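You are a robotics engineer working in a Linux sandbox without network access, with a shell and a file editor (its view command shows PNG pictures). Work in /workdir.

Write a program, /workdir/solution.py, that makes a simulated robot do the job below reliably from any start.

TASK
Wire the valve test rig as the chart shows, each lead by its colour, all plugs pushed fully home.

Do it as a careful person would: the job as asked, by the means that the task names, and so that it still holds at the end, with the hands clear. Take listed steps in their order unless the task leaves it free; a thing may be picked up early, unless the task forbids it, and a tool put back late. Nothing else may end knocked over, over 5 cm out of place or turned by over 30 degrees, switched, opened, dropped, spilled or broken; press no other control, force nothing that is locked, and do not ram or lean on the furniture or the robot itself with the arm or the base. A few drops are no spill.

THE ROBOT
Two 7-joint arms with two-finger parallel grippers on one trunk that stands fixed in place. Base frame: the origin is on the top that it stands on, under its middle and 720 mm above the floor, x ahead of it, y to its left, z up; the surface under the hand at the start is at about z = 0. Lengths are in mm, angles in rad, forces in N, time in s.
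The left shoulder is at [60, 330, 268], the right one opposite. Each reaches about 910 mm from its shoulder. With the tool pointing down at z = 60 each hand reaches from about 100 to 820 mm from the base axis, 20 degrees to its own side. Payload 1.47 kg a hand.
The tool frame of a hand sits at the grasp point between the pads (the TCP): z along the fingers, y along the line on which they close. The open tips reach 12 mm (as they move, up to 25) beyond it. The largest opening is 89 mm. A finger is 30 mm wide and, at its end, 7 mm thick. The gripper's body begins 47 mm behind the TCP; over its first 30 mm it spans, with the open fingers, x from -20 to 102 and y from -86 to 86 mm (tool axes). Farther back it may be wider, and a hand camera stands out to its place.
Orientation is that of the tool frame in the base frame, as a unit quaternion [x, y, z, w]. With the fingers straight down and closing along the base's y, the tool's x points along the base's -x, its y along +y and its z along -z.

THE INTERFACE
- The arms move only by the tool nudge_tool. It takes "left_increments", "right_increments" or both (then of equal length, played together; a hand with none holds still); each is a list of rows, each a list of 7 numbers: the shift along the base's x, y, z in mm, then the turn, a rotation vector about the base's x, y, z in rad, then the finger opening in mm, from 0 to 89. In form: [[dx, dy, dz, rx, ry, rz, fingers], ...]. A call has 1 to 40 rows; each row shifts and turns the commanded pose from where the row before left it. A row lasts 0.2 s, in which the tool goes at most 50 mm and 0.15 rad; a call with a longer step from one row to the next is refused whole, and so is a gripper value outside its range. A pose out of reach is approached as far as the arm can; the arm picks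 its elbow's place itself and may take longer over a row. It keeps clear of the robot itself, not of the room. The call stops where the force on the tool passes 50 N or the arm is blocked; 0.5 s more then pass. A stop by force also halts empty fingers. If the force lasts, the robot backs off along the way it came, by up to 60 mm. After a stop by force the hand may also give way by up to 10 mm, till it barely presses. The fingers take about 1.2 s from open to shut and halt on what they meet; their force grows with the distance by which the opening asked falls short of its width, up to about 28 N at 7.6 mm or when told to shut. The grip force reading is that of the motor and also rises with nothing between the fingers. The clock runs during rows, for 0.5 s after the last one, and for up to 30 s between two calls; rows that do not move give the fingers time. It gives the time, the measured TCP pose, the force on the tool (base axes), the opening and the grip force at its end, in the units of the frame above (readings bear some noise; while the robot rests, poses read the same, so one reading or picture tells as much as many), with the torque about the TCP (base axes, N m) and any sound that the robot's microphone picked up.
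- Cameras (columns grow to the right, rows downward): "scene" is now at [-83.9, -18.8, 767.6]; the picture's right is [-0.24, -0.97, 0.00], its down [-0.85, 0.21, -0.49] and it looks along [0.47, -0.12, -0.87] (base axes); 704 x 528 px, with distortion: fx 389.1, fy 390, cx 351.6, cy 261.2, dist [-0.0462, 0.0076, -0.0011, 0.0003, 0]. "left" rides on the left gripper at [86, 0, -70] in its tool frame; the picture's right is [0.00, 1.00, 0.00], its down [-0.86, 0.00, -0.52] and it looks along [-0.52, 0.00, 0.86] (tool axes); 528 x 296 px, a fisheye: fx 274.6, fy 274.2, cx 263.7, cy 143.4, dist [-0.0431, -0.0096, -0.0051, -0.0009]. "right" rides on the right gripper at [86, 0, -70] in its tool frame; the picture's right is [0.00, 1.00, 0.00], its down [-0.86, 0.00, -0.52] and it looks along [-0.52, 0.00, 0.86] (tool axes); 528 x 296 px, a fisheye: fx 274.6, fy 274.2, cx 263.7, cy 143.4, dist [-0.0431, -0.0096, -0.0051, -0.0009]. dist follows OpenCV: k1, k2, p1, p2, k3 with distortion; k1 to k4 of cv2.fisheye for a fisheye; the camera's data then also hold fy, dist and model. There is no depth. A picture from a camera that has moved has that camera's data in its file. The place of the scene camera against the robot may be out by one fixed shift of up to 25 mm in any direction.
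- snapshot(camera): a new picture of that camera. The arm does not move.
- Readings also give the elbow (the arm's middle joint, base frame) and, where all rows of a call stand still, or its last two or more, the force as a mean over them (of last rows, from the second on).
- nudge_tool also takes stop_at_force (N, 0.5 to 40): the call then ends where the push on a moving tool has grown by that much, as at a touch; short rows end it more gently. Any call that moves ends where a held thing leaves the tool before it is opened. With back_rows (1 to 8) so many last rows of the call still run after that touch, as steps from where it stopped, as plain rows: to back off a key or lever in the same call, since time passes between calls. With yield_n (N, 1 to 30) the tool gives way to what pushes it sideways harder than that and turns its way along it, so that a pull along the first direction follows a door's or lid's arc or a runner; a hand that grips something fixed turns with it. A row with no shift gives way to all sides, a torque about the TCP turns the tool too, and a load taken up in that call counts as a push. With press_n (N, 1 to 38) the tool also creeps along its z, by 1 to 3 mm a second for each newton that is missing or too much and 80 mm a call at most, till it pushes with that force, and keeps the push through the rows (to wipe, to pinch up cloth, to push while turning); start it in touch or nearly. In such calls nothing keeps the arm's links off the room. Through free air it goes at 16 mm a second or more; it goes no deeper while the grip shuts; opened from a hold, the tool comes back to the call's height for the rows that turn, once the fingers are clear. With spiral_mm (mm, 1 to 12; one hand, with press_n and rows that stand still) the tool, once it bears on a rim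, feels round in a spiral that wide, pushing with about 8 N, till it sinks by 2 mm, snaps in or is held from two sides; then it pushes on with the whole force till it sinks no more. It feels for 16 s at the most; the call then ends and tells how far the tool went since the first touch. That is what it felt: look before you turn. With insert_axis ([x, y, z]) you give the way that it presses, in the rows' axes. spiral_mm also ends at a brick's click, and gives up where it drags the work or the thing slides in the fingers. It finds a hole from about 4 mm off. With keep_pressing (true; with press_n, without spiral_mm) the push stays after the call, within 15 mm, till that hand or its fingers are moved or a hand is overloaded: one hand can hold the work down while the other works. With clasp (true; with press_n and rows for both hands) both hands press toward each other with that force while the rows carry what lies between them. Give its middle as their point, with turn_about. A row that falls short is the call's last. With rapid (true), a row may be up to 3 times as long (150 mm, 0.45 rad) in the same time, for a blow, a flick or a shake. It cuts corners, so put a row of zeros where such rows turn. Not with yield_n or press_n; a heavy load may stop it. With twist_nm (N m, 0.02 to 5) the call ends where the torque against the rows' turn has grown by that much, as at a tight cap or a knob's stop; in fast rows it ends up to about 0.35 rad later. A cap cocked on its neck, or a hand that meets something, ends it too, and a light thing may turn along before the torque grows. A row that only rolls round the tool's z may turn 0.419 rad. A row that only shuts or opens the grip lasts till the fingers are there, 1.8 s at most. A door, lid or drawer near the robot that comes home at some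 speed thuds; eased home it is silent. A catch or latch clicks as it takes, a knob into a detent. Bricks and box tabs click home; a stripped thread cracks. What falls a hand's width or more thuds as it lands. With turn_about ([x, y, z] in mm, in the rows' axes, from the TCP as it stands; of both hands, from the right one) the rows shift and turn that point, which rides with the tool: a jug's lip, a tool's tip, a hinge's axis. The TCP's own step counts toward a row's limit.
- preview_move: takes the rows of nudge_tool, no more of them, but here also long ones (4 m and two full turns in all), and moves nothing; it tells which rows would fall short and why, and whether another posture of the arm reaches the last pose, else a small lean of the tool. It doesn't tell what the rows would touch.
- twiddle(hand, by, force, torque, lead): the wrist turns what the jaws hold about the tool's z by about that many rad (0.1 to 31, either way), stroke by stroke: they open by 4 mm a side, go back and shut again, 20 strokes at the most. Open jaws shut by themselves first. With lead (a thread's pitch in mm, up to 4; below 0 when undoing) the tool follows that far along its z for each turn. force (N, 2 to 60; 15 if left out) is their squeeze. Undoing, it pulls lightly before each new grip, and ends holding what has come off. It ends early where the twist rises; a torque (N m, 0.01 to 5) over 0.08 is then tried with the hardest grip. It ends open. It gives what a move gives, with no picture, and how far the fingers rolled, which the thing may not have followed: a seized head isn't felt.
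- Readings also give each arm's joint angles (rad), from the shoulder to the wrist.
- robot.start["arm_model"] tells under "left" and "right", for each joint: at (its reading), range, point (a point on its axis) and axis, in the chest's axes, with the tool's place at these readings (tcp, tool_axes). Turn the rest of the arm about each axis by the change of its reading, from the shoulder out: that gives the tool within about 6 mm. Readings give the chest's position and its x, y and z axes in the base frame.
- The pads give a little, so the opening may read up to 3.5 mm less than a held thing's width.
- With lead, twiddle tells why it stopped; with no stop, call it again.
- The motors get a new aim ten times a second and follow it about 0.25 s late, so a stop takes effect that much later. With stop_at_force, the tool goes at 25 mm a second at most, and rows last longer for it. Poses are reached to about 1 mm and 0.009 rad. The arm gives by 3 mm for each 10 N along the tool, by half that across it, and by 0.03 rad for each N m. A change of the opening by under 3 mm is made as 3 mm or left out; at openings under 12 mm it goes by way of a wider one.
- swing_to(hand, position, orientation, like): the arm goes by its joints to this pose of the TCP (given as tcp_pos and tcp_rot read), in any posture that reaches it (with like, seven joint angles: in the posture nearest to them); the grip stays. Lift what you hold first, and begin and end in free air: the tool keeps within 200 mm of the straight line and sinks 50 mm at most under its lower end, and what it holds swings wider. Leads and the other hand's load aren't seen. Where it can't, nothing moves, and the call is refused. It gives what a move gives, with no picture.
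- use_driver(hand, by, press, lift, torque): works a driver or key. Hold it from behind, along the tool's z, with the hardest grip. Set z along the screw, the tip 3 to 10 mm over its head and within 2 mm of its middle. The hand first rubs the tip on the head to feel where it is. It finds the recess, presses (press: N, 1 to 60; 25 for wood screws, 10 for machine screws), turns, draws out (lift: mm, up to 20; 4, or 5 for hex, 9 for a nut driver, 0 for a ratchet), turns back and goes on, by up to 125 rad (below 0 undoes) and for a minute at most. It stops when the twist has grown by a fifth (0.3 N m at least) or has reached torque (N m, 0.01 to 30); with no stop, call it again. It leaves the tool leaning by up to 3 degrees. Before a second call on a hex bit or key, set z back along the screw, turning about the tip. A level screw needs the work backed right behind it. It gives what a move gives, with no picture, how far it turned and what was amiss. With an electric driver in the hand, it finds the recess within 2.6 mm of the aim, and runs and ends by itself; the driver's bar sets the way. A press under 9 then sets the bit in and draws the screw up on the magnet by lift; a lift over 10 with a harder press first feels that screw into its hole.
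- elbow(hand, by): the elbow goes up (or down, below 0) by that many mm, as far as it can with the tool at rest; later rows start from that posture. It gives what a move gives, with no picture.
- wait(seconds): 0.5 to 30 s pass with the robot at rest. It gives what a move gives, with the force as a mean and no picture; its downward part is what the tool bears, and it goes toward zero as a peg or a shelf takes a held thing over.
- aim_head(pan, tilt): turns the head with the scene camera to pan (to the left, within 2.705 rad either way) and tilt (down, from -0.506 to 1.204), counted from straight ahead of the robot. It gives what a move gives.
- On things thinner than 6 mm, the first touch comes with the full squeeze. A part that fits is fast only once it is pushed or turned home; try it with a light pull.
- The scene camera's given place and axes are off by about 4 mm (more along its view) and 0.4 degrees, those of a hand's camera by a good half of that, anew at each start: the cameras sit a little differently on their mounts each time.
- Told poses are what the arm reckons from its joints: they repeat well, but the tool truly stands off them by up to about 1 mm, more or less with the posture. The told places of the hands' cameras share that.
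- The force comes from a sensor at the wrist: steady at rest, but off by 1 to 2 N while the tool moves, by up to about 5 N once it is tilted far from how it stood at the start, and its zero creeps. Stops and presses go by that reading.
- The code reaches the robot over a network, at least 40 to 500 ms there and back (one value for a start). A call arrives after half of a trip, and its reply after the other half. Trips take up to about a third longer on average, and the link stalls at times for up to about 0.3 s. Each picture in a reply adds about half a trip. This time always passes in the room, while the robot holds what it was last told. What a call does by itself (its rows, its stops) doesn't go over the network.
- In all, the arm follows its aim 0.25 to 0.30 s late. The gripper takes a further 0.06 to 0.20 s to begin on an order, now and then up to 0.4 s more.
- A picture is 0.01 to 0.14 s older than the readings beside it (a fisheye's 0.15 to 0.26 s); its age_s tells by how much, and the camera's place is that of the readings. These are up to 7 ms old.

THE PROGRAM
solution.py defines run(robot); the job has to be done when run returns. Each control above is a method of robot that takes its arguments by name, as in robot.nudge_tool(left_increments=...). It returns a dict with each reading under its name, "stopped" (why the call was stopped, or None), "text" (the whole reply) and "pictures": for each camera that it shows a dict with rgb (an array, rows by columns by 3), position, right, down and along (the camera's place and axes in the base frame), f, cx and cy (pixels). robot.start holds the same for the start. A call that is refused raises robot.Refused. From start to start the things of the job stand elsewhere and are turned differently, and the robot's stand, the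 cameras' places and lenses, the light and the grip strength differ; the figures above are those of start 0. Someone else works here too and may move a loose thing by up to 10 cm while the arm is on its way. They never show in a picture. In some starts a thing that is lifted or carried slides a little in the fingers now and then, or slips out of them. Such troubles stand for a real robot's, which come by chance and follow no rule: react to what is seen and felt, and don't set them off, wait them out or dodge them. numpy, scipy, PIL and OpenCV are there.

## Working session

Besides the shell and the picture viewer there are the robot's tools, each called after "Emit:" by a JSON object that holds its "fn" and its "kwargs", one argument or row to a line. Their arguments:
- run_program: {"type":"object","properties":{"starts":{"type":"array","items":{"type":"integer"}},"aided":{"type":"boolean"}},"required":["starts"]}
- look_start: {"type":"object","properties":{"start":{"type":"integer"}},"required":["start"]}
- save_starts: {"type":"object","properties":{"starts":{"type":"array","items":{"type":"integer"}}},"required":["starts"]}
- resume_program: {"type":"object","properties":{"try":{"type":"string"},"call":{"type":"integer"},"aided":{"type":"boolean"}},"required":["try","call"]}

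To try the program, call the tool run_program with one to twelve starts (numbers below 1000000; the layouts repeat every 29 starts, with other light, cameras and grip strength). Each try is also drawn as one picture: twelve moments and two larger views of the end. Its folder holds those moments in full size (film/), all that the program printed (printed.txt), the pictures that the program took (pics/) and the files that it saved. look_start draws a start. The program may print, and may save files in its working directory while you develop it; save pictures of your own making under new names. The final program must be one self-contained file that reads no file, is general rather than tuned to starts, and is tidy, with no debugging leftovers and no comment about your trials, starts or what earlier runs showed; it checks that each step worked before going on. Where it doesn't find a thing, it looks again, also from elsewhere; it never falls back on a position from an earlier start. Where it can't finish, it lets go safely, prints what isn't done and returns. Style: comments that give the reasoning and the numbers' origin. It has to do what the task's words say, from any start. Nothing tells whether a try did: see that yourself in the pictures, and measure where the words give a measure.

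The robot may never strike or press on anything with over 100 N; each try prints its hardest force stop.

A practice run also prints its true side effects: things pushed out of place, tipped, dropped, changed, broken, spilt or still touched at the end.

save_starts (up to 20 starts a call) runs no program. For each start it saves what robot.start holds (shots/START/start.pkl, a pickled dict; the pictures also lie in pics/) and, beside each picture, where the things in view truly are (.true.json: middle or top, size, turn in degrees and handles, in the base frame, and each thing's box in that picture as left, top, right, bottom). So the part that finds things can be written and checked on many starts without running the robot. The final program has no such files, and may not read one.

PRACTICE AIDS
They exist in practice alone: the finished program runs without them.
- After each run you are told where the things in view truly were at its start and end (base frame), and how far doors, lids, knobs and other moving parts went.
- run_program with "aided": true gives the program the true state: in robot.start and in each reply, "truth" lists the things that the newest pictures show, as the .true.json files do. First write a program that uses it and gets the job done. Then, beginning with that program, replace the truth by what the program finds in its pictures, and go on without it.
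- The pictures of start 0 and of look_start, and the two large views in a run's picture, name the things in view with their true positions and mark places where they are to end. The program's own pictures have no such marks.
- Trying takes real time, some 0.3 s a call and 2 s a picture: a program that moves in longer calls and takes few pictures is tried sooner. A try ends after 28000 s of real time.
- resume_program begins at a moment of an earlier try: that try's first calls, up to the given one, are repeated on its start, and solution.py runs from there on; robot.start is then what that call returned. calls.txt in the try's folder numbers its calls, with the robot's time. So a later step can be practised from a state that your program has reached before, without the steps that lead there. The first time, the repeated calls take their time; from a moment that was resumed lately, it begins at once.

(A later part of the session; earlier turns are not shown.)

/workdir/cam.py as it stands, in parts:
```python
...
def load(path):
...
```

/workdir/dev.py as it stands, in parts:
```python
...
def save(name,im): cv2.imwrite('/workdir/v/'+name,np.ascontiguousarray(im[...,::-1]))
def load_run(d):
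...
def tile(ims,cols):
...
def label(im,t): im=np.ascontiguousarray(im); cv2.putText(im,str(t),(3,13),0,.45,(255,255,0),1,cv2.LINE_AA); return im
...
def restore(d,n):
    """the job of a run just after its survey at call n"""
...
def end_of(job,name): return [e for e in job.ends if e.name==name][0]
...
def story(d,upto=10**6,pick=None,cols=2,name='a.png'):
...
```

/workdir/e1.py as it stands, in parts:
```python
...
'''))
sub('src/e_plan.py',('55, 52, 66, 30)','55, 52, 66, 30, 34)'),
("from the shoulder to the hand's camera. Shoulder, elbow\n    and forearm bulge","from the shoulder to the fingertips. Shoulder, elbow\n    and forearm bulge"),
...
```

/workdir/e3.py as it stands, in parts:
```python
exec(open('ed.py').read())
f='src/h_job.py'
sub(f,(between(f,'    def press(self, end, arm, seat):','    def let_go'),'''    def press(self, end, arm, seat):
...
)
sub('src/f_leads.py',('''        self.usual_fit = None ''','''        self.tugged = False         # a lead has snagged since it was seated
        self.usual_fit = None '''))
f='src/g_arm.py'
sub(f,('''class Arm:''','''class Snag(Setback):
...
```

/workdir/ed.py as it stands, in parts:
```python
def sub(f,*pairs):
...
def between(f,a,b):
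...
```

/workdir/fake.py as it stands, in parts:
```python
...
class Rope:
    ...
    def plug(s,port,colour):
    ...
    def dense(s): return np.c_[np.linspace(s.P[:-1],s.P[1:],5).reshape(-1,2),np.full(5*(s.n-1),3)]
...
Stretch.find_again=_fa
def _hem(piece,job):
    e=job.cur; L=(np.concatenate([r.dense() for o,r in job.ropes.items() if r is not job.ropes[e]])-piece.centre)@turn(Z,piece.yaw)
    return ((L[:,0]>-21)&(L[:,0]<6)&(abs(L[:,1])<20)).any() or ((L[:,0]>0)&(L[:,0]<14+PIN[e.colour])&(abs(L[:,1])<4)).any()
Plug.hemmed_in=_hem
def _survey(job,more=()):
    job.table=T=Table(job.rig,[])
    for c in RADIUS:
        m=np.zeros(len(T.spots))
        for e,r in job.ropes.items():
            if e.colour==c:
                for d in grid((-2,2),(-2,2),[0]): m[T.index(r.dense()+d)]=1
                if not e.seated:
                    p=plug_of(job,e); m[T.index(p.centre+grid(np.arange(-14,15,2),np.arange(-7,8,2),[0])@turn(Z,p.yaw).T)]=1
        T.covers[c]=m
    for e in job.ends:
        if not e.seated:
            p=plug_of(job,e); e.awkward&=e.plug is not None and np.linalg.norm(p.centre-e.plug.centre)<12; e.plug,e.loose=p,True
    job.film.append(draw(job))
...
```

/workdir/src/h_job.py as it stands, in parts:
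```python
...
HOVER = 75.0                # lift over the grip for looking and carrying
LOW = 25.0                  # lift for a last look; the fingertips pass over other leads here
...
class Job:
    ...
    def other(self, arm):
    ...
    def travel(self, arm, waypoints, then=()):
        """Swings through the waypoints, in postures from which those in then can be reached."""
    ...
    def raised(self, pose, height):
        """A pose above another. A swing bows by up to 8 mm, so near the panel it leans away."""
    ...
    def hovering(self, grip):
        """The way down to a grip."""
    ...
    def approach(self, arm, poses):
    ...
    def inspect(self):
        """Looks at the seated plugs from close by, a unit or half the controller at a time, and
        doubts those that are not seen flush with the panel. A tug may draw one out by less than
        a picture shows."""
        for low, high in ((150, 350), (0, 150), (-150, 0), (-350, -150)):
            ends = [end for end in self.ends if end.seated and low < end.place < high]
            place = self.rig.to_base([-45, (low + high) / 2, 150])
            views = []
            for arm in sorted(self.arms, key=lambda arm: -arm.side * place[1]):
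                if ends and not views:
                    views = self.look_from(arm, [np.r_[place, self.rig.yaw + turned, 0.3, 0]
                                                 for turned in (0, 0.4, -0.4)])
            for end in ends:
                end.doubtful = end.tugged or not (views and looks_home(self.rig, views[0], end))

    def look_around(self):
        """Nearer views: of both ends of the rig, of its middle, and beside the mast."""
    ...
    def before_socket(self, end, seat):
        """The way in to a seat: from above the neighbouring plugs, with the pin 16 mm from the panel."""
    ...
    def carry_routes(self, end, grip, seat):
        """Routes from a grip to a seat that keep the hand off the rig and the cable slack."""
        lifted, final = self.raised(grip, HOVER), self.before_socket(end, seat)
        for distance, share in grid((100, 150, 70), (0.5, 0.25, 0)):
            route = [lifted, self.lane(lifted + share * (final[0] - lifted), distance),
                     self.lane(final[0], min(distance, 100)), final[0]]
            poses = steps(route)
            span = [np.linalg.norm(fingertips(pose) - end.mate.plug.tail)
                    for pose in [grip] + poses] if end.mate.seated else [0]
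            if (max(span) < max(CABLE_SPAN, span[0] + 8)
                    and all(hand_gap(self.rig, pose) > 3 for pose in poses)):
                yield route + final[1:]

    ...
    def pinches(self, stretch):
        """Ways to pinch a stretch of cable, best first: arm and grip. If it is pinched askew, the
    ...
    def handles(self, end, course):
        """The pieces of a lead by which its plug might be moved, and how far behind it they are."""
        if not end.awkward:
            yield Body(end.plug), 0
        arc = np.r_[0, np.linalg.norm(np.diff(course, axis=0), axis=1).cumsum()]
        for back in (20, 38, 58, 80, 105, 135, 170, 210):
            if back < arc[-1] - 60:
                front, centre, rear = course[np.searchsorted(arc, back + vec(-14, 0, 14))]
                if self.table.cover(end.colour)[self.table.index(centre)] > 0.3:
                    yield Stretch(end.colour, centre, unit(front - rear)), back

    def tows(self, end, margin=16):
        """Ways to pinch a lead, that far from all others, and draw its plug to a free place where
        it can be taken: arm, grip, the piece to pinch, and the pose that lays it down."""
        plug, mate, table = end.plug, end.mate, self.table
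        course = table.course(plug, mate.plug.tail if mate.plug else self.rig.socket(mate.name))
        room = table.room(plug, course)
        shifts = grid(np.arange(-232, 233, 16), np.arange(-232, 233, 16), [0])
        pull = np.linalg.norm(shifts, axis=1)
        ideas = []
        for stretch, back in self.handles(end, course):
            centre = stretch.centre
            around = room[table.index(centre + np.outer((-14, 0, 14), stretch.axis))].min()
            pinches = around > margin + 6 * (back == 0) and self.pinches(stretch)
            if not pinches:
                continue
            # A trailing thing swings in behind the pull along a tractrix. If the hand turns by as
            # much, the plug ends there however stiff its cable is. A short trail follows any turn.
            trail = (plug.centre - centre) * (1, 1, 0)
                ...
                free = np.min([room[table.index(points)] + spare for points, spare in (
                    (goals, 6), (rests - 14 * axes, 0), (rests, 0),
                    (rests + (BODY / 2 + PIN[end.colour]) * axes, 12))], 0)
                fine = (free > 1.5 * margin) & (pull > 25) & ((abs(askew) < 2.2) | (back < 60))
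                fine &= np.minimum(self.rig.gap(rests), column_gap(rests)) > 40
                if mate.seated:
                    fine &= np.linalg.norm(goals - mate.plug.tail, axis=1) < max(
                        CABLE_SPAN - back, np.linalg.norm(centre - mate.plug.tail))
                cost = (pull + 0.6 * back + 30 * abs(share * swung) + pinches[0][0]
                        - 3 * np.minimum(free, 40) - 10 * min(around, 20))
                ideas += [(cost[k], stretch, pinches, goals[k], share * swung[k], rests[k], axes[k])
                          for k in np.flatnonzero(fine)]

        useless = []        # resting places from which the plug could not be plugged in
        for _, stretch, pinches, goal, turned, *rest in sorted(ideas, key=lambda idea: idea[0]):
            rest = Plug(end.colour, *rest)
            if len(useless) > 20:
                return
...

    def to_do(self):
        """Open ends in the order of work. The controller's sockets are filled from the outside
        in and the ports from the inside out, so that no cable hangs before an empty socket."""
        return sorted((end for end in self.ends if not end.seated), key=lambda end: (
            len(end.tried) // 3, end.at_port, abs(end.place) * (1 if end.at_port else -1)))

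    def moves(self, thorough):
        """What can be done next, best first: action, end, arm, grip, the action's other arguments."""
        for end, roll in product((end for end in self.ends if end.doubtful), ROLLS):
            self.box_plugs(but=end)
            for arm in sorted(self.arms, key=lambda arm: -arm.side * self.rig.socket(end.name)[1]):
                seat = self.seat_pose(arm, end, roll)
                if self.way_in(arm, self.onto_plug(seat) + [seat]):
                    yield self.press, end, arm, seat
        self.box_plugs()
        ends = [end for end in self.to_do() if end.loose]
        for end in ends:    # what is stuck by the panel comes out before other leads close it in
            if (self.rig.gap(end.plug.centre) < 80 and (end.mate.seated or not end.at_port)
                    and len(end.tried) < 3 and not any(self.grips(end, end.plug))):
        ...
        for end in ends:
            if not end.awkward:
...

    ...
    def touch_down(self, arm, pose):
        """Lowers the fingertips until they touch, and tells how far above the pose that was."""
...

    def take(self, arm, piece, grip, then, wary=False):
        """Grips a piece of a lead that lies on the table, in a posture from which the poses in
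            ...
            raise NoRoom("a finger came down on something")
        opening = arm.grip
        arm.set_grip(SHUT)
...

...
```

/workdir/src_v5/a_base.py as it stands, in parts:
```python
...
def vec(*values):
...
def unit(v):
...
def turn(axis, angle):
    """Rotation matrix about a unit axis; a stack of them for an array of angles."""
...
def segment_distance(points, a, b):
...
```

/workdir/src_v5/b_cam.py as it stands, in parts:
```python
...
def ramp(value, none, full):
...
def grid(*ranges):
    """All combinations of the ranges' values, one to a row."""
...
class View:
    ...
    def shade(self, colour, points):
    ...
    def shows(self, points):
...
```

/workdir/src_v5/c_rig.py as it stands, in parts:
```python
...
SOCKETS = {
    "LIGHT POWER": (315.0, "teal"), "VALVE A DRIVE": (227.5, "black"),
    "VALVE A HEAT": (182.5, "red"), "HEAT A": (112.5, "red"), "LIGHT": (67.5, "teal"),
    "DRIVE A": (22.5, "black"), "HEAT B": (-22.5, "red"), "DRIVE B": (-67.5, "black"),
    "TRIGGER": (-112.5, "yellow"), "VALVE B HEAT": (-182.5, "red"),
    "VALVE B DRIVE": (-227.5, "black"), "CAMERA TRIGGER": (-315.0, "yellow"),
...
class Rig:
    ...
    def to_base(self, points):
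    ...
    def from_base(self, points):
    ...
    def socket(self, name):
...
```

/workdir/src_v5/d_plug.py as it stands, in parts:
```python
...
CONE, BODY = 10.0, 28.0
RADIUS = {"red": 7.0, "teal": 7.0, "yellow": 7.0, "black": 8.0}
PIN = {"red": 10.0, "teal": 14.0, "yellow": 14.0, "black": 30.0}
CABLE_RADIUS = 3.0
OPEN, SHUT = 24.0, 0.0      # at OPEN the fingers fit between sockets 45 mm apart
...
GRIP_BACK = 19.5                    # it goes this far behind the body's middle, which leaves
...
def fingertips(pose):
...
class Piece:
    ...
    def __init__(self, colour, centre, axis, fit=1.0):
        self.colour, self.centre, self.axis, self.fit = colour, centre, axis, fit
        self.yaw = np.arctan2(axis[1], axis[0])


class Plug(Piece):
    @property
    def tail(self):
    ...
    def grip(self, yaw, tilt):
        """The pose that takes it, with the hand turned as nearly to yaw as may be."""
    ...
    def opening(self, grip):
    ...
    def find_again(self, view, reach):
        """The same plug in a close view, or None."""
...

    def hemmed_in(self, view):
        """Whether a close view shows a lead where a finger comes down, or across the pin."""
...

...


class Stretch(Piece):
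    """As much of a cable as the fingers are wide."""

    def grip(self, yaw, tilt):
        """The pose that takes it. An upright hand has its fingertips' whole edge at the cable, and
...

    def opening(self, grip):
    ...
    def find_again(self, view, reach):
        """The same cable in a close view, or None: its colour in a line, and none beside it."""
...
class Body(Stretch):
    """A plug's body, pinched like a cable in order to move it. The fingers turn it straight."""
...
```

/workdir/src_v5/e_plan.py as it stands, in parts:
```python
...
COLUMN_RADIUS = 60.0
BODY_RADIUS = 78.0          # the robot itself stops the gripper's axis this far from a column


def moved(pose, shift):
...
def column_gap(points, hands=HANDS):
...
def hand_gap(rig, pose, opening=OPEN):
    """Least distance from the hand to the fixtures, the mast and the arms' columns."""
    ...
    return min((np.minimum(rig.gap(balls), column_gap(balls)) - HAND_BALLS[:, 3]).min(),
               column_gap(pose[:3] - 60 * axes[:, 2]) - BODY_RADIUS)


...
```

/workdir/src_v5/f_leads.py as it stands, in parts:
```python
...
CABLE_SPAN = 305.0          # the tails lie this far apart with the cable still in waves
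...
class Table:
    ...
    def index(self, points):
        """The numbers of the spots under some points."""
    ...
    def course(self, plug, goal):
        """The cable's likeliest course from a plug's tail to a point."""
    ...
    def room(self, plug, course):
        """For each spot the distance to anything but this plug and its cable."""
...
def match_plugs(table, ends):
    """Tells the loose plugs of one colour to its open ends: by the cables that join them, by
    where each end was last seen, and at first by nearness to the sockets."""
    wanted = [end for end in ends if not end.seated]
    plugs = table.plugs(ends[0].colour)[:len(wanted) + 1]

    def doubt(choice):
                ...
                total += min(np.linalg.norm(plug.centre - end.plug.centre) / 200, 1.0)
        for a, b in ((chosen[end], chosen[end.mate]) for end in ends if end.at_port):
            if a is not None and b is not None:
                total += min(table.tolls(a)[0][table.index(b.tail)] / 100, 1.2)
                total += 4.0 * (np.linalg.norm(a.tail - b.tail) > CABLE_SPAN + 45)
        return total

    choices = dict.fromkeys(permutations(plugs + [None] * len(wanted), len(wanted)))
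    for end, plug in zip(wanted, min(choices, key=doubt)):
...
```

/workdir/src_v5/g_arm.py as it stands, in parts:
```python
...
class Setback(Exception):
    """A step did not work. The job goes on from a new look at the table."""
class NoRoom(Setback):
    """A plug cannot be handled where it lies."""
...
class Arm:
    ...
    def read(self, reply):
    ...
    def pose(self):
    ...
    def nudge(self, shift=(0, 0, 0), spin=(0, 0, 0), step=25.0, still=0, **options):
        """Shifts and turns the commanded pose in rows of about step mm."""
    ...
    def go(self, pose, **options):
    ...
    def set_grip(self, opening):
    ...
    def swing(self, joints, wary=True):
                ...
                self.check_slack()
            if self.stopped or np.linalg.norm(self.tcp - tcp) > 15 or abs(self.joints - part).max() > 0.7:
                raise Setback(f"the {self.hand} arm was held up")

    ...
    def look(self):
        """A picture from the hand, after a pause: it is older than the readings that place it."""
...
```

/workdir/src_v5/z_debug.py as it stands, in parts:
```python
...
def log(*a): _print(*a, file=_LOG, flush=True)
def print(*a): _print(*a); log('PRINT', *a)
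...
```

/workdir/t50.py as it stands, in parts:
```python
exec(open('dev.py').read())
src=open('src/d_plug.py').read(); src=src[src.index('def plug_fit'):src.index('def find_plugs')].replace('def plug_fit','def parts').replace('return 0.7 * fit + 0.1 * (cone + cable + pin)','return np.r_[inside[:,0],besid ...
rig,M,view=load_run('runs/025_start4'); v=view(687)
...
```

View /workdir/v/a.png

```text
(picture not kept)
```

```bash
cd /workdir && nproc && cat ed.py && sed -n 120,175p fake.py && cat > t64.py <<'E'
import os; os.environ['OMP_NUM_THREADS']=os.environ['OPENBLAS_NUM_THREADS']='1'
exec(open('dev.py').read())
import re,multiprocessing as mp
def one(d):
    L=[l for l in open(d+'/log.txt') if l.startswith(('SURVEY','DO','PRINT'))]; out=[]; cache={}
    def get(n):
        if n not in cache: cache[n]=restore(d,n)
        return cache[n]
    for a,b,c in zip(L,L[1:],L[2:]):
        m=re.match(r'DO (\d+) connect (\w+) (.*?) socket',b)
        if m and a.startswith('SURVEY') and c.startswith('SURVEY') and int(m[1])<900:
            try:
                cs=[]
                for n in (int(a.split()[1]),int(c.split()[1])):
                    j=get(n); e=end_of(j,m[3]); cs.append(j.rig.from_base(j.table.course(e.plug,e.mate.plug.tail)))
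                out.append((d,m[3],e.at_port,e.mate.seated,*cs))
            except Exception as x: pass
    return out
if __name__=='__main__':
    with mp.Pool(4) as p: R=sum(p.map(one,[f'runs/030_start{s}' for s in (116,117,118,119,121,122,123,124)]),[])
    pickle.dump(R,open('courses64.pkl','wb')); print(len(R))
E
time python t64.py
```

```text
2
def sub(f,*pairs):
    s=open(f).read()
    for a,b in pairs:
        assert s.count(a)==1,(f,a,s.count(a)); s=s.replace(a,b)
    open(f,'w').write(s)
def between(f,a,b):
    s=open(f).read(); i=s.index(a); return s[i:s.index(b,i)]
def begin(seed):
    job=make(seed); job.story=[]; job.film=[]; job.tmax=0
    for arm in sorted(job.arms,key=lambda arm:arm.side*(job.rig.origin-arm.tcp)[1]): job.settle_in(arm)
    for arm in job.arms: arm.set_grip(OPEN)
    return job
if __name__=='__main__':
    import builtins
    for seed in map(int,sys.argv[1:]):
        t=time.time(); job=begin(seed); rate_postures.cache_clear()
        print=lambda s:job.story.append('!'+s.split(': ')[1][:12])
        try: job.work()
        except Setback as s: job.story.append('STOP '+str(s))
        left=[(e.name,*np.round(job.rig.from_base(plug_of(job,e).centre)[:2]),round(np.degrees(plug_of(job,e).yaw))) for e in job.to_do()]
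        builtins.print(seed,job.rig.origin[:2].astype(int),'OK' if not left else 'FAIL',len(job.story),'c%d %.0fs/%.0fs'%(job.robot.calls,time.time()-t,job.tmax),*(job.story if left else [s for s in job.story if s[0] in 't!' or set(s)&set('+-O')])[:40],*['%s(%.0f,%.0f,%d)'%l for l in left][:4],flush=True)
        save(f'fake{seed}.png',tile(job.film[:20],4))
94
real	3m45.345s
user	7m13.298s
sys	0m8.298s
```

```bash
cd /workdir && cat > t65.py <<'E'
exec(open('dev.py').read())
R=pickle.load(open('courses64.pkl','rb')); ims=[]
for d,name,port,ms,old,new in R:
    if port and name not in ('VALVE A HEAT','VALVE B HEAT') or len(ims)>=48: continue
    s=np.sign(SOCKETS[name][0]); im=np.full((150,200,3),60,'u1'); f=lambda P:np.round(np.c_[50+s*P[:,1]/3,10-P[:,0]/2.5]).astype(np.int32)
    cv2.polylines(im,[f(old)],False,(160,160,160),1,cv2.LINE_AA); cv2.polylines(im,[f(new)],False,(255,80,80),1,cv2.LINE_AA)
    arc=np.r_[0,np.linalg.norm(np.diff(old,axis=0),axis=1).cumsum()]; p=old[min(np.searchsorted(arc,170),len(old)-1)]
    cv2.polylines(im,[f(np.array([[-60,SOCKETS[name][0],0],p]))],False,(80,255,80),1,cv2.LINE_AA); ims.append(label(im,name))
save('a.png',tile(ims,7))
E
python t65.py
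```

```text
(no output)
```

View /workdir/v/a.png

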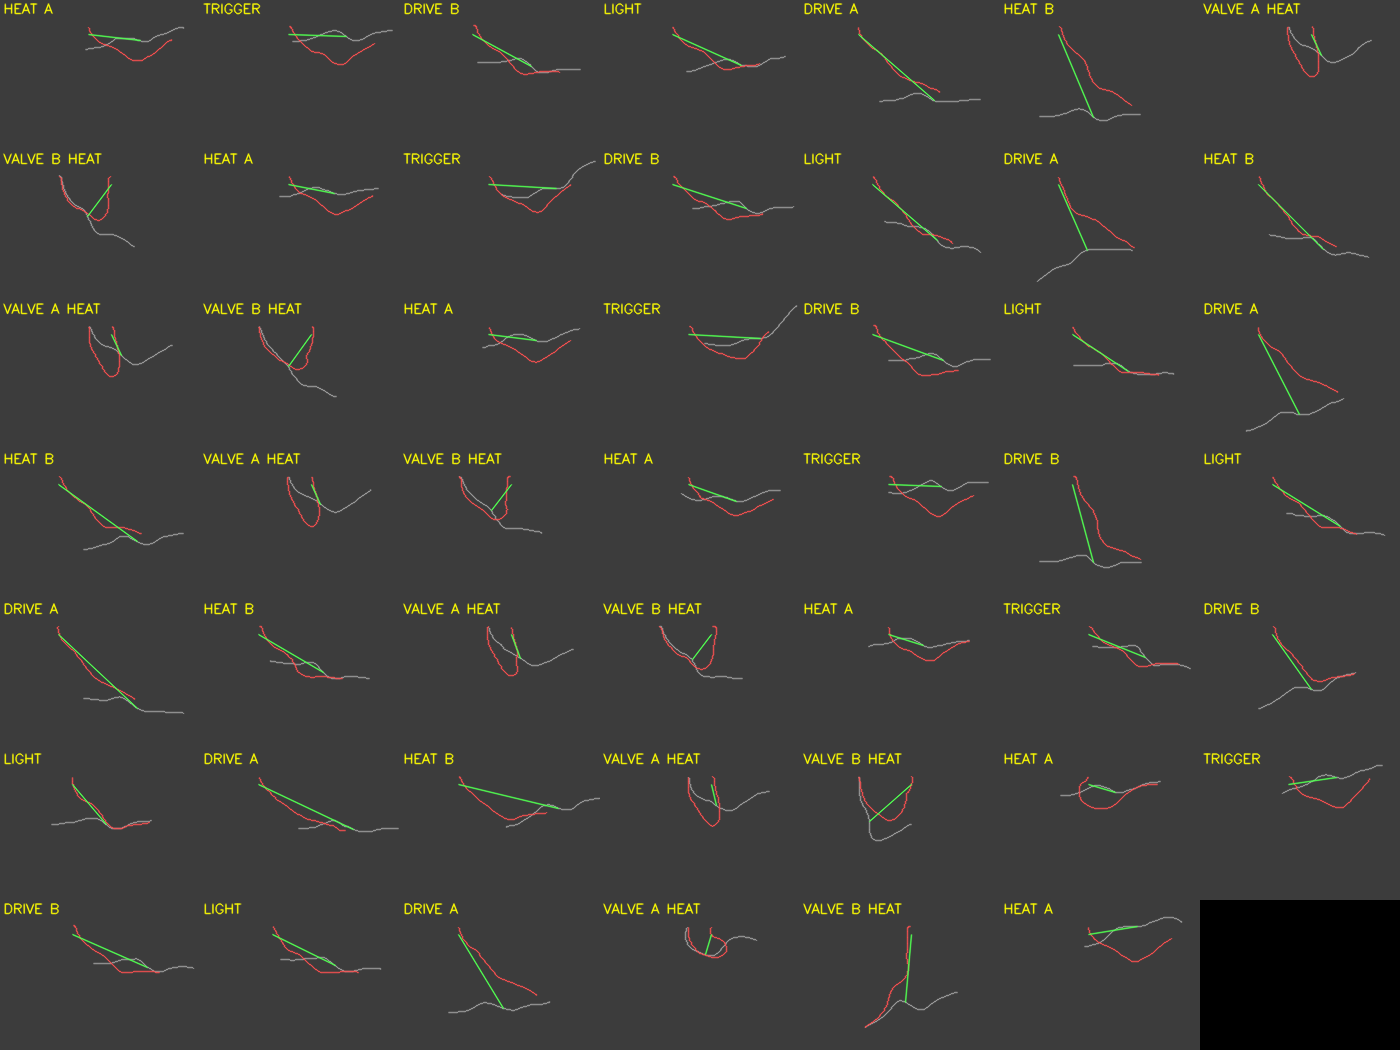

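```bash
cd /workdir && cat > t66.py <<'E'
exec(open('dev.py').read())
R=[r for r in pickle.load(open('courses64.pkl','rb')) if not r[2] and not r[3]]
res=[]
for x0,share,xm in product((-45,-60,-75),(0.5,0.6,0.7,0.8),(-120,-135,-150,-165)):
    e=[]
    for d,name,port,ms,old,new in R:
        arc=np.r_[0,np.linalg.norm(np.diff(new,axis=0),axis=1).cumsum()]; P=new[(arc>30)&(arc<190)]*(1,1,0)
        p=((1-share)*old[0]+share*old[-1])*(1,1,0); p[0]=min(p[0],xm)
        e.append(segment_distance(P,vec(x0,SOCKETS[name][0],0),p).max())
    res.append((np.mean(e),np.percentile(e,90),x0,share,xm))
for r in sorted(res)[:8]: print(np.round(r,1))
E
python t66.py
cat > t67.py <<'E'
exec(open('dev.py').read())
cases=pickle.load(open('cases62.pkl','rb')); R={}
def covered(q,view,along,aside):
    points=q.centre*(1,1,0)+grid(along,aside,[CABLE_RADIUS])@turn(Z,q.yaw).T
    return (np.max([view.shade(c,points) for c in RADIUS],0)>0.6).sum(), (~view.shows(points)).sum()
for d,n,snaps,res,q,hem in cases:
    if not (hem or 'down' in res or 'clean' in res): continue
    if d not in R: R[d]=load_run(d)
    rig,M,view=R[d]; v=view(snaps[0]); q=Plug(*q); out=[]
    for s,o,inner in ((0,24,RADIUS[q.colour]+3.5),(12,24,RADIUS[q.colour]+3.5),(24,24,RADIUS[q.colour]+3.5),(38,10,5),(38+PIN[q.colour],0,1)):
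        f=np.arange(inner,o/2+6.1,2); c,h=covered(q,v,s+np.arange(-19,4,2),np.r_[-f,f])
        g=moved(q.grip(0,0.175),s*q.axis); out.append('%2d/%2d g%3.0f'%(c,h,hand_gap(rig,g,o)))
    finger=np.arange(RADIUS[q.colour]+3.5,18,2); pin=np.arange(4,BODY/2+PIN[q.colour],2)
    print('%4s:%4d'%(d.split('start')[1],n),' | '.join(out),'ACROSS'*int(all(covered(q,v,pin,side*finger[:2])[0]>1 for side in (1,-1))))
E
python t67.py
```

```text
[  25.7   38.2  -75.     0.7 -150. ]
[  26.    35.1  -75.     0.7 -165. ]
[  26.1   43.   -75.     0.7 -135. ]
[  26.2   40.6  -60.     0.7 -165. ]
[  26.4   35.8  -75.     0.8 -165. ]
[  26.5   43.1  -60.     0.6 -150. ]
[  26.7   40.7  -75.     0.6 -135. ]
[  26.8   44.3  -60.     0.7 -150. ]
  16: 316  0/ 0 g 29 |  0/ 0 g 30 | 10/ 0 g 30 | 30/ 0 g 35 | 19/ 0 g 38 
  16: 514 36/ 0 g 52 | 13/ 0 g 58 |  0/ 0 g 65 |  4/ 0 g 68 |  0/ 0 g 62 
  19: 172  0/ 0 g 45 |  2/ 0 g 49 | 15/ 0 g 52 | 21/ 0 g 60 | 23/ 0 g 65 
  22: 312 39/ 0 g 13 | 15/ 0 g 10 |  0/ 0 g  8 |  3/ 0 g  7 |  0/ 0 g  7 
  22: 335 18/ 0 g  9 |  4/ 0 g 17 |  0/ 0 g 20 |  4/ 0 g 24 |  0/ 0 g 26 
  22: 379 46/ 0 g 44 | 22/ 0 g 44 |  0/ 0 g 45 |  2/ 0 g 47 |  0/ 0 g 49 
  22: 455 21/ 0 g 38 | 41/ 0 g 33 | 39/ 0 g 28 |  7/ 0 g 24 |  0/ 0 g 19 
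  22: 509 13/ 0 g100 | 10/ 0 g 94 |  0/ 0 g 89 |  9/ 0 g 88 |  0/ 0 g 74 
  22: 612  6/ 0 g 45 | 14/ 0 g 39 | 13/ 0 g 34 |  3/ 0 g 32 |  0/ 0 g 28 
  22: 844 14/ 0 g 90 |  5/ 0 g 94 |  0/ 0 g 97 |  8/ 0 g 93 |  0/ 0 g 72 
   9: 402  1/ 0 g 22 |  0/ 0 g 31 |  0/ 0 g 39 |  7/ 0 g 47 |  0/ 0 g 63 
   9: 895 25/ 0 g 15 | 20/ 0 g 24 |  8/ 0 g 30 | 24/ 0 g 36 | 36/ 0 g 42 
 121: 441 12/ 0 g 62 | 15/ 0 g 60 | 25/ 0 g 57 |  7/ 0 g 58 |  0/ 0 g 58 
 121: 537 34/ 0 g 65 | 14/ 0 g 58 |  1/ 0 g 51 |  6/ 0 g 44 |  0/ 0 g 32 
 121: 609 41/ 0 g 76 | 20/ 0 g 75 |  2/ 0 g 73 |  3/ 0 g 73 |  0/ 0 g 73 
 123: 174 25/ 0 g 66 | 26/ 0 g 72 | 25/ 0 g 78 |  6/ 0 g 86 |  0/ 0 g 96 
 124:  76 10/ 0 g  3 |  1/ 0 g  5 |  0/ 0 g  6 |  4/ 0 g 11 |  0/ 0 g 15 
 126:  82 13/ 0 g 45 | 27/ 0 g 41 | 37/ 0 g 38 | 12/ 0 g 37 |  0/ 0 g 36 
 126: 320 12/ 0 g 48 |  0/ 0 g 47 |  0/ 0 g 46 |  3/ 0 g 48 |  0/ 0 g 50 
 126: 537  0/ 0 g 46 |  0/ 0 g 43 |  0/ 0 g 32 |  2/ 0 g 23 |  0/ 0 g 17 
 126: 622 20/ 0 g  7 |  9/ 0 g 14 |  2/ 0 g 21 |  2/ 0 g 31 |  0/ 0 g 38 
 126: 643 14/ 0 g  8 |  2/ 0 g 14 |  0/ 0 g 22 | 32/ 0 g 26 |  0/ 0 g 30 
 126: 865  6/ 0 g 24 |  0/ 0 g 27 |  0/ 0 g 31 |  2/ 0 g 37 |  0/ 0 g 42 
 126: 886 38/ 0 g 23 | 17/ 0 g 34 |  2/ 0 g 45 | 21/ 0 g 59 |  2/ 0 g 55 
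 126: 909 16/ 0 g 23 | 15/ 0 g 28 |  0/ 0 g 34 |  2/ 0 g 42 |  0/ 0 g 51 
 126: 936 55/ 0 g 14 | 42/ 0 g 26 | 17/ 0 g 37 |  2/ 0 g 51 |  0/ 0 g 65 
 126: 995 63/ 0 g 28 | 33/ 0 g 40 |  1/ 0 g 52 |  2/ 0 g 64 |  0/ 0 g 61 
 126:1189 42/ 0 g 24 | 18/ 0 g 30 |  0/ 0 g 35 |  2/ 0 g 41 |  0/ 0 g 47 
 126:1212 41/ 0 g 58 | 41/ 0 g 51 | 19/ 0 g 42 | 21/ 0 g 31 | 31/ 0 g 25 
 126:1270 15/ 0 g 32 |  0/ 0 g 36 |  0/ 0 g 41 |  2/ 0 g 48 |  0/ 0 g 53 
 126:1458 28/ 0 g 37 | 28/ 0 g 36 | 31/ 0 g 36 |  2/ 0 g 43 |  0/ 0 g 51 
 126:1614 15/ 0 g 20 |  4/ 0 g 29 |  0/ 0 g 37 |  2/ 0 g 43 |  0/ 0 g 50 
 126:1759 30/ 0 g 33 | 14/ 0 g 42 |  2/ 0 g 48 |  3/ 0 g 55 |  0/ 0 g 56 
 126:1818 25/ 0 g 33 |  9/ 0 g 41 |  0/ 0 g 48 |  4/ 0 g 54 |  0/ 0 g 56 
 126:2053 15/ 0 g 34 |  1/ 0 g 42 |  0/ 0 g 51 |  4/ 0 g 59 |  0/ 0 g 65 
 126:2081 14/ 0 g 34 |  1/ 0 g 43 |  0/ 0 g 51 |  3/ 0 g 59 |  0/ 0 g 66 
 126:2227 27/ 0 g 31 | 21/ 0 g 34 | 13/ 0 g 27 |  3/ 1 g 21 |  0/ 0 g 15 
 127: 226 15/ 0 g 78 | 30/ 0 g 76 | 34/ 0 g 73 |  4/ 0 g 74 |  0/ 0 g 70 
 127: 386 29/ 0 g 18 | 33/ 0 g 20 | 22/ 0 g 19 | 29/ 0 g 22 |  1/ 0 g 25 
 127: 434 24/ 0 g 69 | 10/ 0 g 57 |  0/ 0 g 46 |  2/ 0 g 32 |  0/ 0 g  4 
 127: 499 12/ 0 g 79 | 20/ 0 g 69 |  9/ 0 g 60 |  5/ 0 g 51 |  0/ 0 g 45 
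 127: 876 14/ 0 g 31 |  0/ 0 g 21 |  0/ 0 g 11 |  4/ 0 g -1 |  0/ 0 g-14 
 127:1011 15/ 0 g 29 |  0/ 0 g 19 |  0/ 0 g  9 |  5/ 0 g -2 |  0/ 0 g-16 
 127:1280 14/ 0 g 26 |  0/ 0 g 17 |  0/ 0 g  8 |  3/ 1 g -0 |  0/ 0 g-11 
 128: 236  7/ 0 g 43 |  0/ 0 g 43 |  0/ 0 g 42 |  5/ 0 g 45 |  0/ 8 g 46 
 128: 282 36/ 0 g 38 | 29/ 0 g 28 | 12/ 0 g 17 | 27/ 0 g  8 |  0/ 0 g-13 ACROSS
 128: 840  0/ 0 g  9 |  6/ 0 g  3 | 17/ 0 g -6 | 32/ 0 g-13 |  0/ 0 g-20 ACROSS
 128: 919  0/ 0 g 14 | 14/ 0 g  7 | 19/ 0 g -3 | 35/ 0 g -9 |  0/ 0 g-20 ACROSS
 128:1315 13/ 0 g 19 |  0/ 0 g 18 |  0/ 0 g 18 |  6/ 0 g 21 |  0/ 0 g 22 
 128:1330 13/ 0 g 19 |  0/ 0 g 18 |  0/ 0 g 18 |  6/ 0 g 21 |  0/ 0 g 22 
 130: 354  6/ 0 g 28 | 18/ 0 g 30 | 33/ 0 g 32 | 33/ 0 g 37 | 29/ 0 g 42 
```

```bash
cd /workdir && cat > e60.py <<'E'
exec(open('ed.py').read())
sub('src/e_plan.py',
("BODY_RADIUS = 78.0          # the robot itself stops the gripper's axis this far from a column\n",
 "# The robot itself stops the gripper's axis and the camera this far from a column.\n"
 "GUARDED, GUARD_ROOM = np.array([[0, 0, -60], [88, 0, -72]]), vec(78, 40)\n"),
("               column_gap(pose[:3] - 60 * axes[:, 2]) - BODY_RADIUS)","               (column_gap(pose[:3] + GUARDED @ axes.T) - GUARD_ROOM).min())"))
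sub('src/g_arm.py',
("            if self.stopped or np.linalg.norm(self.tcp - tcp) > 15 or abs(self.joints - part).max() > 0.7:\n",
 "            off = self.joints - part\n"
 "            if abs(part[1]) < 0.25:         # with the upper arm upright, joints 1 and 3 are as one\n"
 "                off[0] = off[2] = off[0] + off[2]\n"
 "            if self.stopped or np.linalg.norm(self.tcp - tcp) > 15 or abs(off).max() > 0.7:\n"))
sub('src/d_plug.py',
(between('src/d_plug.py','    def hemmed_in','\n\nclass Stretch'),
'''    def landings(self, view):
        """Where a close view shows room for the fingers to come down, as the distance ahead of
        the grip and the opening. None will do if a lead lies across the pin."""
        def covered(along, aside):
            points = self.centre * (1, 1, 0) + grid(along, aside, [CABLE_RADIUS]) @ turn(Z, self.yaw).T
            return (np.max([view.shade(colour, points) for colour in RADIUS], 0) > 0.6).sum()

        beside, tip = np.arange(RADIUS[self.colour] + 3.5, 18, 2), BODY / 2 + PIN[self.colour]
        if all(covered(np.arange(4, tip, 2), side * beside[:2]) > 1 for side in (1, -1)):
            return []
        places = [(ahead, OPEN, beside) for ahead in (0, 12, 24, 36)]
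        places.append((tip + GRIP_BACK + 5, 4.0, np.arange(1, 10, 2)))
        return [(ahead, opening) for ahead, opening, aside in places
                if covered(ahead + np.arange(-19, 4, 2), np.r_[-aside, aside]) <= 4]
'''))
sub('src/f_leads.py',
('''    """Tells the loose plugs of one colour to its open ends: by the cables that join them, by
    where each end was last seen, and at first by nearness to the sockets."""''',
'''    """Tells the loose plugs of one colour to its open ends: by the cables that join them, by
    where each end was last seen, and at first by nearness to the sockets. Where two leads touch,
    it helps that the plugs of one that has not been handled point away from each other."""'''),
('''        for a, b in ((chosen[end], chosen[end.mate]) for end in ends if end.at_port):
            if a is not None and b is not None:
''','''        for end in ends:
            a, b = chosen[end], chosen[end.mate]
            if end.at_port and a is not None and b is not None:
'''),
('''> CABLE_SPAN + 45)
''','''> CABLE_SPAN + 45)
                if not (end.tried or end.mate.tried):
                    total -= 0.6 * (a.axis - b.axis) @ unit(a.centre - b.centre)
'''))
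sub('src/h_job.py',
('''        """Routes from a grip to a seat that keep the hand off the rig and the cable slack."""
        lifted, final = self.raised(grip, HOVER), self.before_socket(end, seat)
        for distance, share in grid((100, 150, 70), (0.5, 0.25, 0)):
''','''        """Routes from a grip to a seat that keep the hand off the rig and the cable slack. If
        the plug has given trouble, another distance from the panel comes first."""
        lifted, final = self.raised(grip, HOVER), self.before_socket(end, seat)
        lanes = np.roll((100, 150, 70, PIN[end.colour] + 40), len(end.tried) // 4)
        for distance, share in grid(lanes, (0.5, 0.25, 0)):
'''),
('''        """The pieces of a lead by which its plug might be moved, and how far behind it they are."""
        if not end.awkward:
            yield Body(end.plug), 0
''','''        """The pieces of a lead by which its plug might be moved, how far behind it they are, and
        the cable that would trail."""
        if not end.awkward:
            yield Body(end.plug), 0, course[:0]
'''),
("yield Stretch(end.colour, centre, unit(front - rear)), back","yield Stretch(end.colour, centre, unit(front - rear)), back, course[arc < back]"),
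("for stretch, back in self.handles(end, course):","for stretch, back, trailing in self.handles(end, course):"),
('''                continue
            # A trailing thing''','''                continue
            # Leads get wound round each other if one is drawn across another.
            path = centre + np.linspace(0 * shifts, shifts, 24)
            crossing = (4 * pull * (room[table.index(path)] < 8).mean(0)
                        + 20 * (room[table.index(trailing)] < 10).sum())
            # A trailing thing'''),
("30 * abs(share * swung) + pinches[0][0]\n","30 * abs(share * swung) + pinches[0][0] + crossing\n"),
(between('src/h_job.py','    def to_do','    def moves'),
'''    def buries(self, end):
        """About how many loose plugs an end's cable will lie on, once it is seated. It then runs
        from before the socket toward the far part of its old course, within 25 mm or so."""
        if end.plug is None or end.mate.plug is None:
            return 0
        x, y, _ = self.rig.from_base(0.3 * end.plug.centre + 0.7 * end.mate.plug.centre)
        line = self.rig.to_base([[-70, end.place, 7], [min(x, -150), y, 7]])
        return sum(ramp(segment_distance(other.plug.centre, *line), 55, 20) for other in self.ends
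                   if other.loose and other not in (end, end.mate))

    def to_do(self):
        """Open ends in the order of work: the controller first, and no cable onto a loose plug.
        Else its sockets are filled from the outside in and the ports from the inside out, so
        that no cable hangs before an empty socket."""
        return sorted((end for end in self.ends if not end.seated), key=lambda end: (
            len(end.tried) // 3, end.at_port, round(2 * self.buries(end)),
            abs(end.place) * (1 if end.at_port else -1)))

'''),
(between('src/h_job.py','    def take(','        opening = arm.grip'),
'''    def locate(self, arm, piece, grip, view, reach):
        """A piece of a lead and the grip for it, as a close view gives them."""
        piece = piece.find_again(view, reach)
        if piece is None:
            raise Setback("the lead is not where it was seen")
        grip = piece.grip(*grip[3:5])
        gap = hand_gap(self.rig, grip, arm.grip)
        if gap < -1.5:
            raise NoRoom("no room for the fingers")
        return piece, moved(grip, min(gap - 1.5, 0) * self.rig.inward)      # the opening has 3 mm to spare

    def land(self, arm, pose):
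        if fingertips(arm.pose)[2] > 18:
            arm.go(moved(pose, 18 * Z), step=3, stop_at_force=4)
        if self.touch_down(arm, pose) > 2.5:
            raise NoRoom("a finger came down on something")

    def comb(self, arm, plug, grip, ahead, opening):
        """Brings the fingers down ahead of a plug, where there is room, and draws them back along
        the table on both sides of it. They push away what lay in their place."""
        front = moved(grip, ahead * plug.axis)
        arm.set_grip(opening)
        arm.go(moved(front, LOW * Z), step=8, stop_at_force=4)
        self.land(arm, front)
        arm.nudge(1.5 * Z)
        arm.set_grip(OPEN)
        arm.nudge(-ahead * plug.axis, step=4, stop_at_force=6)

    def take(self, arm, piece, grip, then, wary=False):
        """Grips a piece of a lead that lies on the table, in a posture from which the poses in
        then can be reached. Returns the piece and the grip as the close views gave them."""
        arm.set_grip(piece.opening(grip))
        self.approach(arm, self.hovering(grip) + then)
        arm.free_force = arm.force
        self.close_views.append(arm.look())
        piece, grip = self.locate(arm, piece, grip, self.close_views[-1], 27)
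        landings = [(ahead, opening) for ahead, opening in piece.landings(self.close_views[-1])
                    if not ahead or hand_gap(self.rig, moved(grip, ahead * piece.axis)) > 3]
        if wary and not landings:
            raise NoRoom("no room for the fingers")
        self.travel(arm, [self.raised(grip, LOW)], [grip] + then)
        piece, grip = self.locate(arm, piece, grip, arm.look(), 9)
        self.close_views = []
        if landings and landings[0][0]:
            self.comb(arm, piece, grip, *landings[0])
            piece, grip = self.locate(arm, piece, grip, arm.look(), 12)
            arm.go(moved(grip, 1.5 * Z), step=2, stop_at_force=6)
        self.land(arm, grip)
'''))
sub('src/d_plug.py',
('''        self.yaw = np.arctan2(axis[1], axis[0])
''','''        self.yaw = np.arctan2(axis[1], axis[0])

    def landings(self, view):
        return []
'''))
E
python e60.py && python - <<'E'
exec(open('/workdir/ed.py').read())
sub('/workdir/fake.py',(between('/workdir/fake.py','def _hem','def _survey'),'''def _land(piece,job):
    e=job.cur; L=(np.concatenate([r.dense() for o,r in job.ropes.items() if r is not job.ropes[e]])-piece.centre)@turn(Z,piece.yaw); tip=14+PIN[e.colour]
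    if ((L[:,0]>0)&(L[:,0]<tip)&(abs(L[:,1])<4)).any(): return []
    out=[(a,o) for a,o in ((0,24),(12,24),(24,24),(36,24),(tip+24,4)) if not ((L[:,0]>a-21)&(L[:,0]<a+6)&(abs(L[:,1])<o/2+8)).any()]
    if out and out[0][0]: job.story.append('!comb')
    return out
Plug.landings=_land
'''))
E
cat f1.txt | cut -c1-200 | head -5; (time python fake.py 10 11 12 14 19 9) 2>&1 | cut -c1-600
```

```text
0 [ 423 -138] OK 15 c370 5s/1s tBL:HA(-59,86,-93|b18 t0.6 s-0.3 d40) tBR:VBH(-253,-273,-112|b18 t0.6 s0.0 d25) !unreachable
1 [423 -38] OK 17 c464 7s/1s tBL:T(-53,-119,100|b18 t0.6 s-0.7 d27) tL:DA(-340,-33,-107|b63 t0.6 s-0.3 d56) tL:DA(-339,-50,-138|b64 t0.1 s0.0 d34) tL:DA(-333,-55,-149|b25 t0.1 s0.0 d25) tBR:CT(-10,-40
2 [ 423 -138] OK 17 c487 8s/3s tR:HA(-64,41,-93|b26 t0.6 s0.0 d25) tBR:T(-42,-117,102|b18 t0.6 s0.5 d44) tBL:VAH(-42,396,86|b18 t0.1 s0.0 d25) tR:CT(-7,-394,-57|b83 t0.1 s0.0 d89) !unreachable
3 [ 423 -138] OK 15 c372 4s/1s tL:HA(-44,60,-85|b25 t0.6 s-0.5 d46) tBR:T(-59,-87,91|b18 t0.6 s-0.5 d26) !unreachable
4 [423  12] OK 16 c411 4s/1s tL:DA(-312,8,-106|b23 t0.1 s0.0 d34) !no room for  tL:DB(-114,-109,89|b24 t0.1 s0.0 d72)
10 [ 323 -188] FAIL 39 c1213 115s/10s tL:HA(-37,108,-90|b25 t0.6 s0.9 d79) tBR:DB(-89,-146,101|b18 t0.1 s0.0 d168) L:HA R:L tBL:HB(-101,-18,76|b18 t0.1 s0.0 d91) L:HB-15 tL:T(-160,-10,94|b24 t0.6 s0.0 d24) R:T+15 R:DA tR:DB(-122,-309,158|b24 t0.1 s0.0 d100) tR:DB(-110,-254,-147|b26 t0.1 s0.0 d38) L:VAH tR:VBH(-173,-299,-92|b23 t0.1 s0.0 d72) R:VBH L:VAD tBR:VBD(-9,-469,-92|b18 t0.1 s0.0 d22) tBR:VBD(-11,-501,-47|b18 t0.1 s0.0 d25) tBR:VBD(-36,-513,-63|b18 t0.1 s0.0 d26) L:LP R:CT tBR:VBD(-61,-512,-68|b18 t0.1 s0.0 d26) tR:VBD(-87,-512,-71|b25 t0.1 s0.0 d26) tBR:VBD(-85,-533,-64|b18 t0.1 s0.0 d
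11 [423  12] FAIL 23 c550 6s/1s tBR:T(-55,-107,103|b18 t0.6 s0.3 d40) tL:HA(-33,70,-88|b24 t0.6 s0.9 d73) L:T tBR:CT(6,-400,-59|b18 t0.6 s-0.3 d72) L:HB R:HA tBL:VAH(-49,398,74|b18 t0.1 s0.0 d147) L:DB !comb R:DA !no room for  tL:DA(-80,141,-91|b25 t0.1 s0.0 d41) R:L !comb R:DA !no room for  tL:VBH(-213,-297,-112|b169 t0.1 s0.0 d138) R:VBH R:VBD R:CT L:VAH L:VAD L:LP DRIVE A(-94,119,172)
12 [ 423 -138] OK 16 c463 4s/1s tBL:HA(-40,99,-95|b18 t0.6 s0.9 d34) tBL:VAH(-20,412,65|b18 t0.6 s0.0 d41) tBR:VBH(-263,-267,-117|b18 t0.6 s-0.7 d25) !unreachable
14 [ 423 -138] OK 20 c482 4s/1s !no room for  tL:HA(-141,-45,-99|b25 t0.1 s0.0 d25) tL:LP(-47,367,69|b42 t0.1 s0.0 d97) !no room for  tR:VBH(-160,-294,-80|b60 t0.1 s0.0 d47) !unreachable
19 [ 373 -188] OK 27 c741 19s/3s tBL:T(-77,26,88|b18 t0.1 s0.0 d28) tR:HA(-31,-42,-90|b61 t0.6 s-0.7 d69) R:T-15 !no room for  tL:T(-95,18,38|b24 t0.1 s0.0 d40) L:L-15 !no room for  tL:L(-87,136,-102|b60 t0.1 s0.0 d25) tL:L(-92,144,-85|b25 t0.1 s0.0 d25) tBR:DA(-292,-37,-102|b18 t0.6 s0.0 d47) tL:VAH(-15,332,54|b26 t0.6 s0.0 d132) tBL:DA(-268,-12,-99|b18 t0.6 s-0.5 d25) !no room for  tL:L(-117,102,-80|b107 t0.1 s0.0 d154)
9 [373 112] OK 20 c653 26s/8s tBL:HA(-40,114,-96|b18 t0.6 s-0.7 d54) tR:T(-28,-60,90|b136 t0.6 s0.5 d208) tBL:VAH(-29,402,62|b18 t0.1 s0.0 d23) tBL:L(-125,42,-93|b18 t0.1 s0.0 d61) !comb tBR:VBD(-113,-368,-80|b18 t0.6 s0.0 d25) tR:CT(-112,-296,-20|b25 t0.1 s0.0 d24) tBR:VBH(-195,-302,-99|b18 t0.6 s0.0 d69) R:CT-15

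real	2m56.143s
user	2m55.720s
sys	0m0.296s
```

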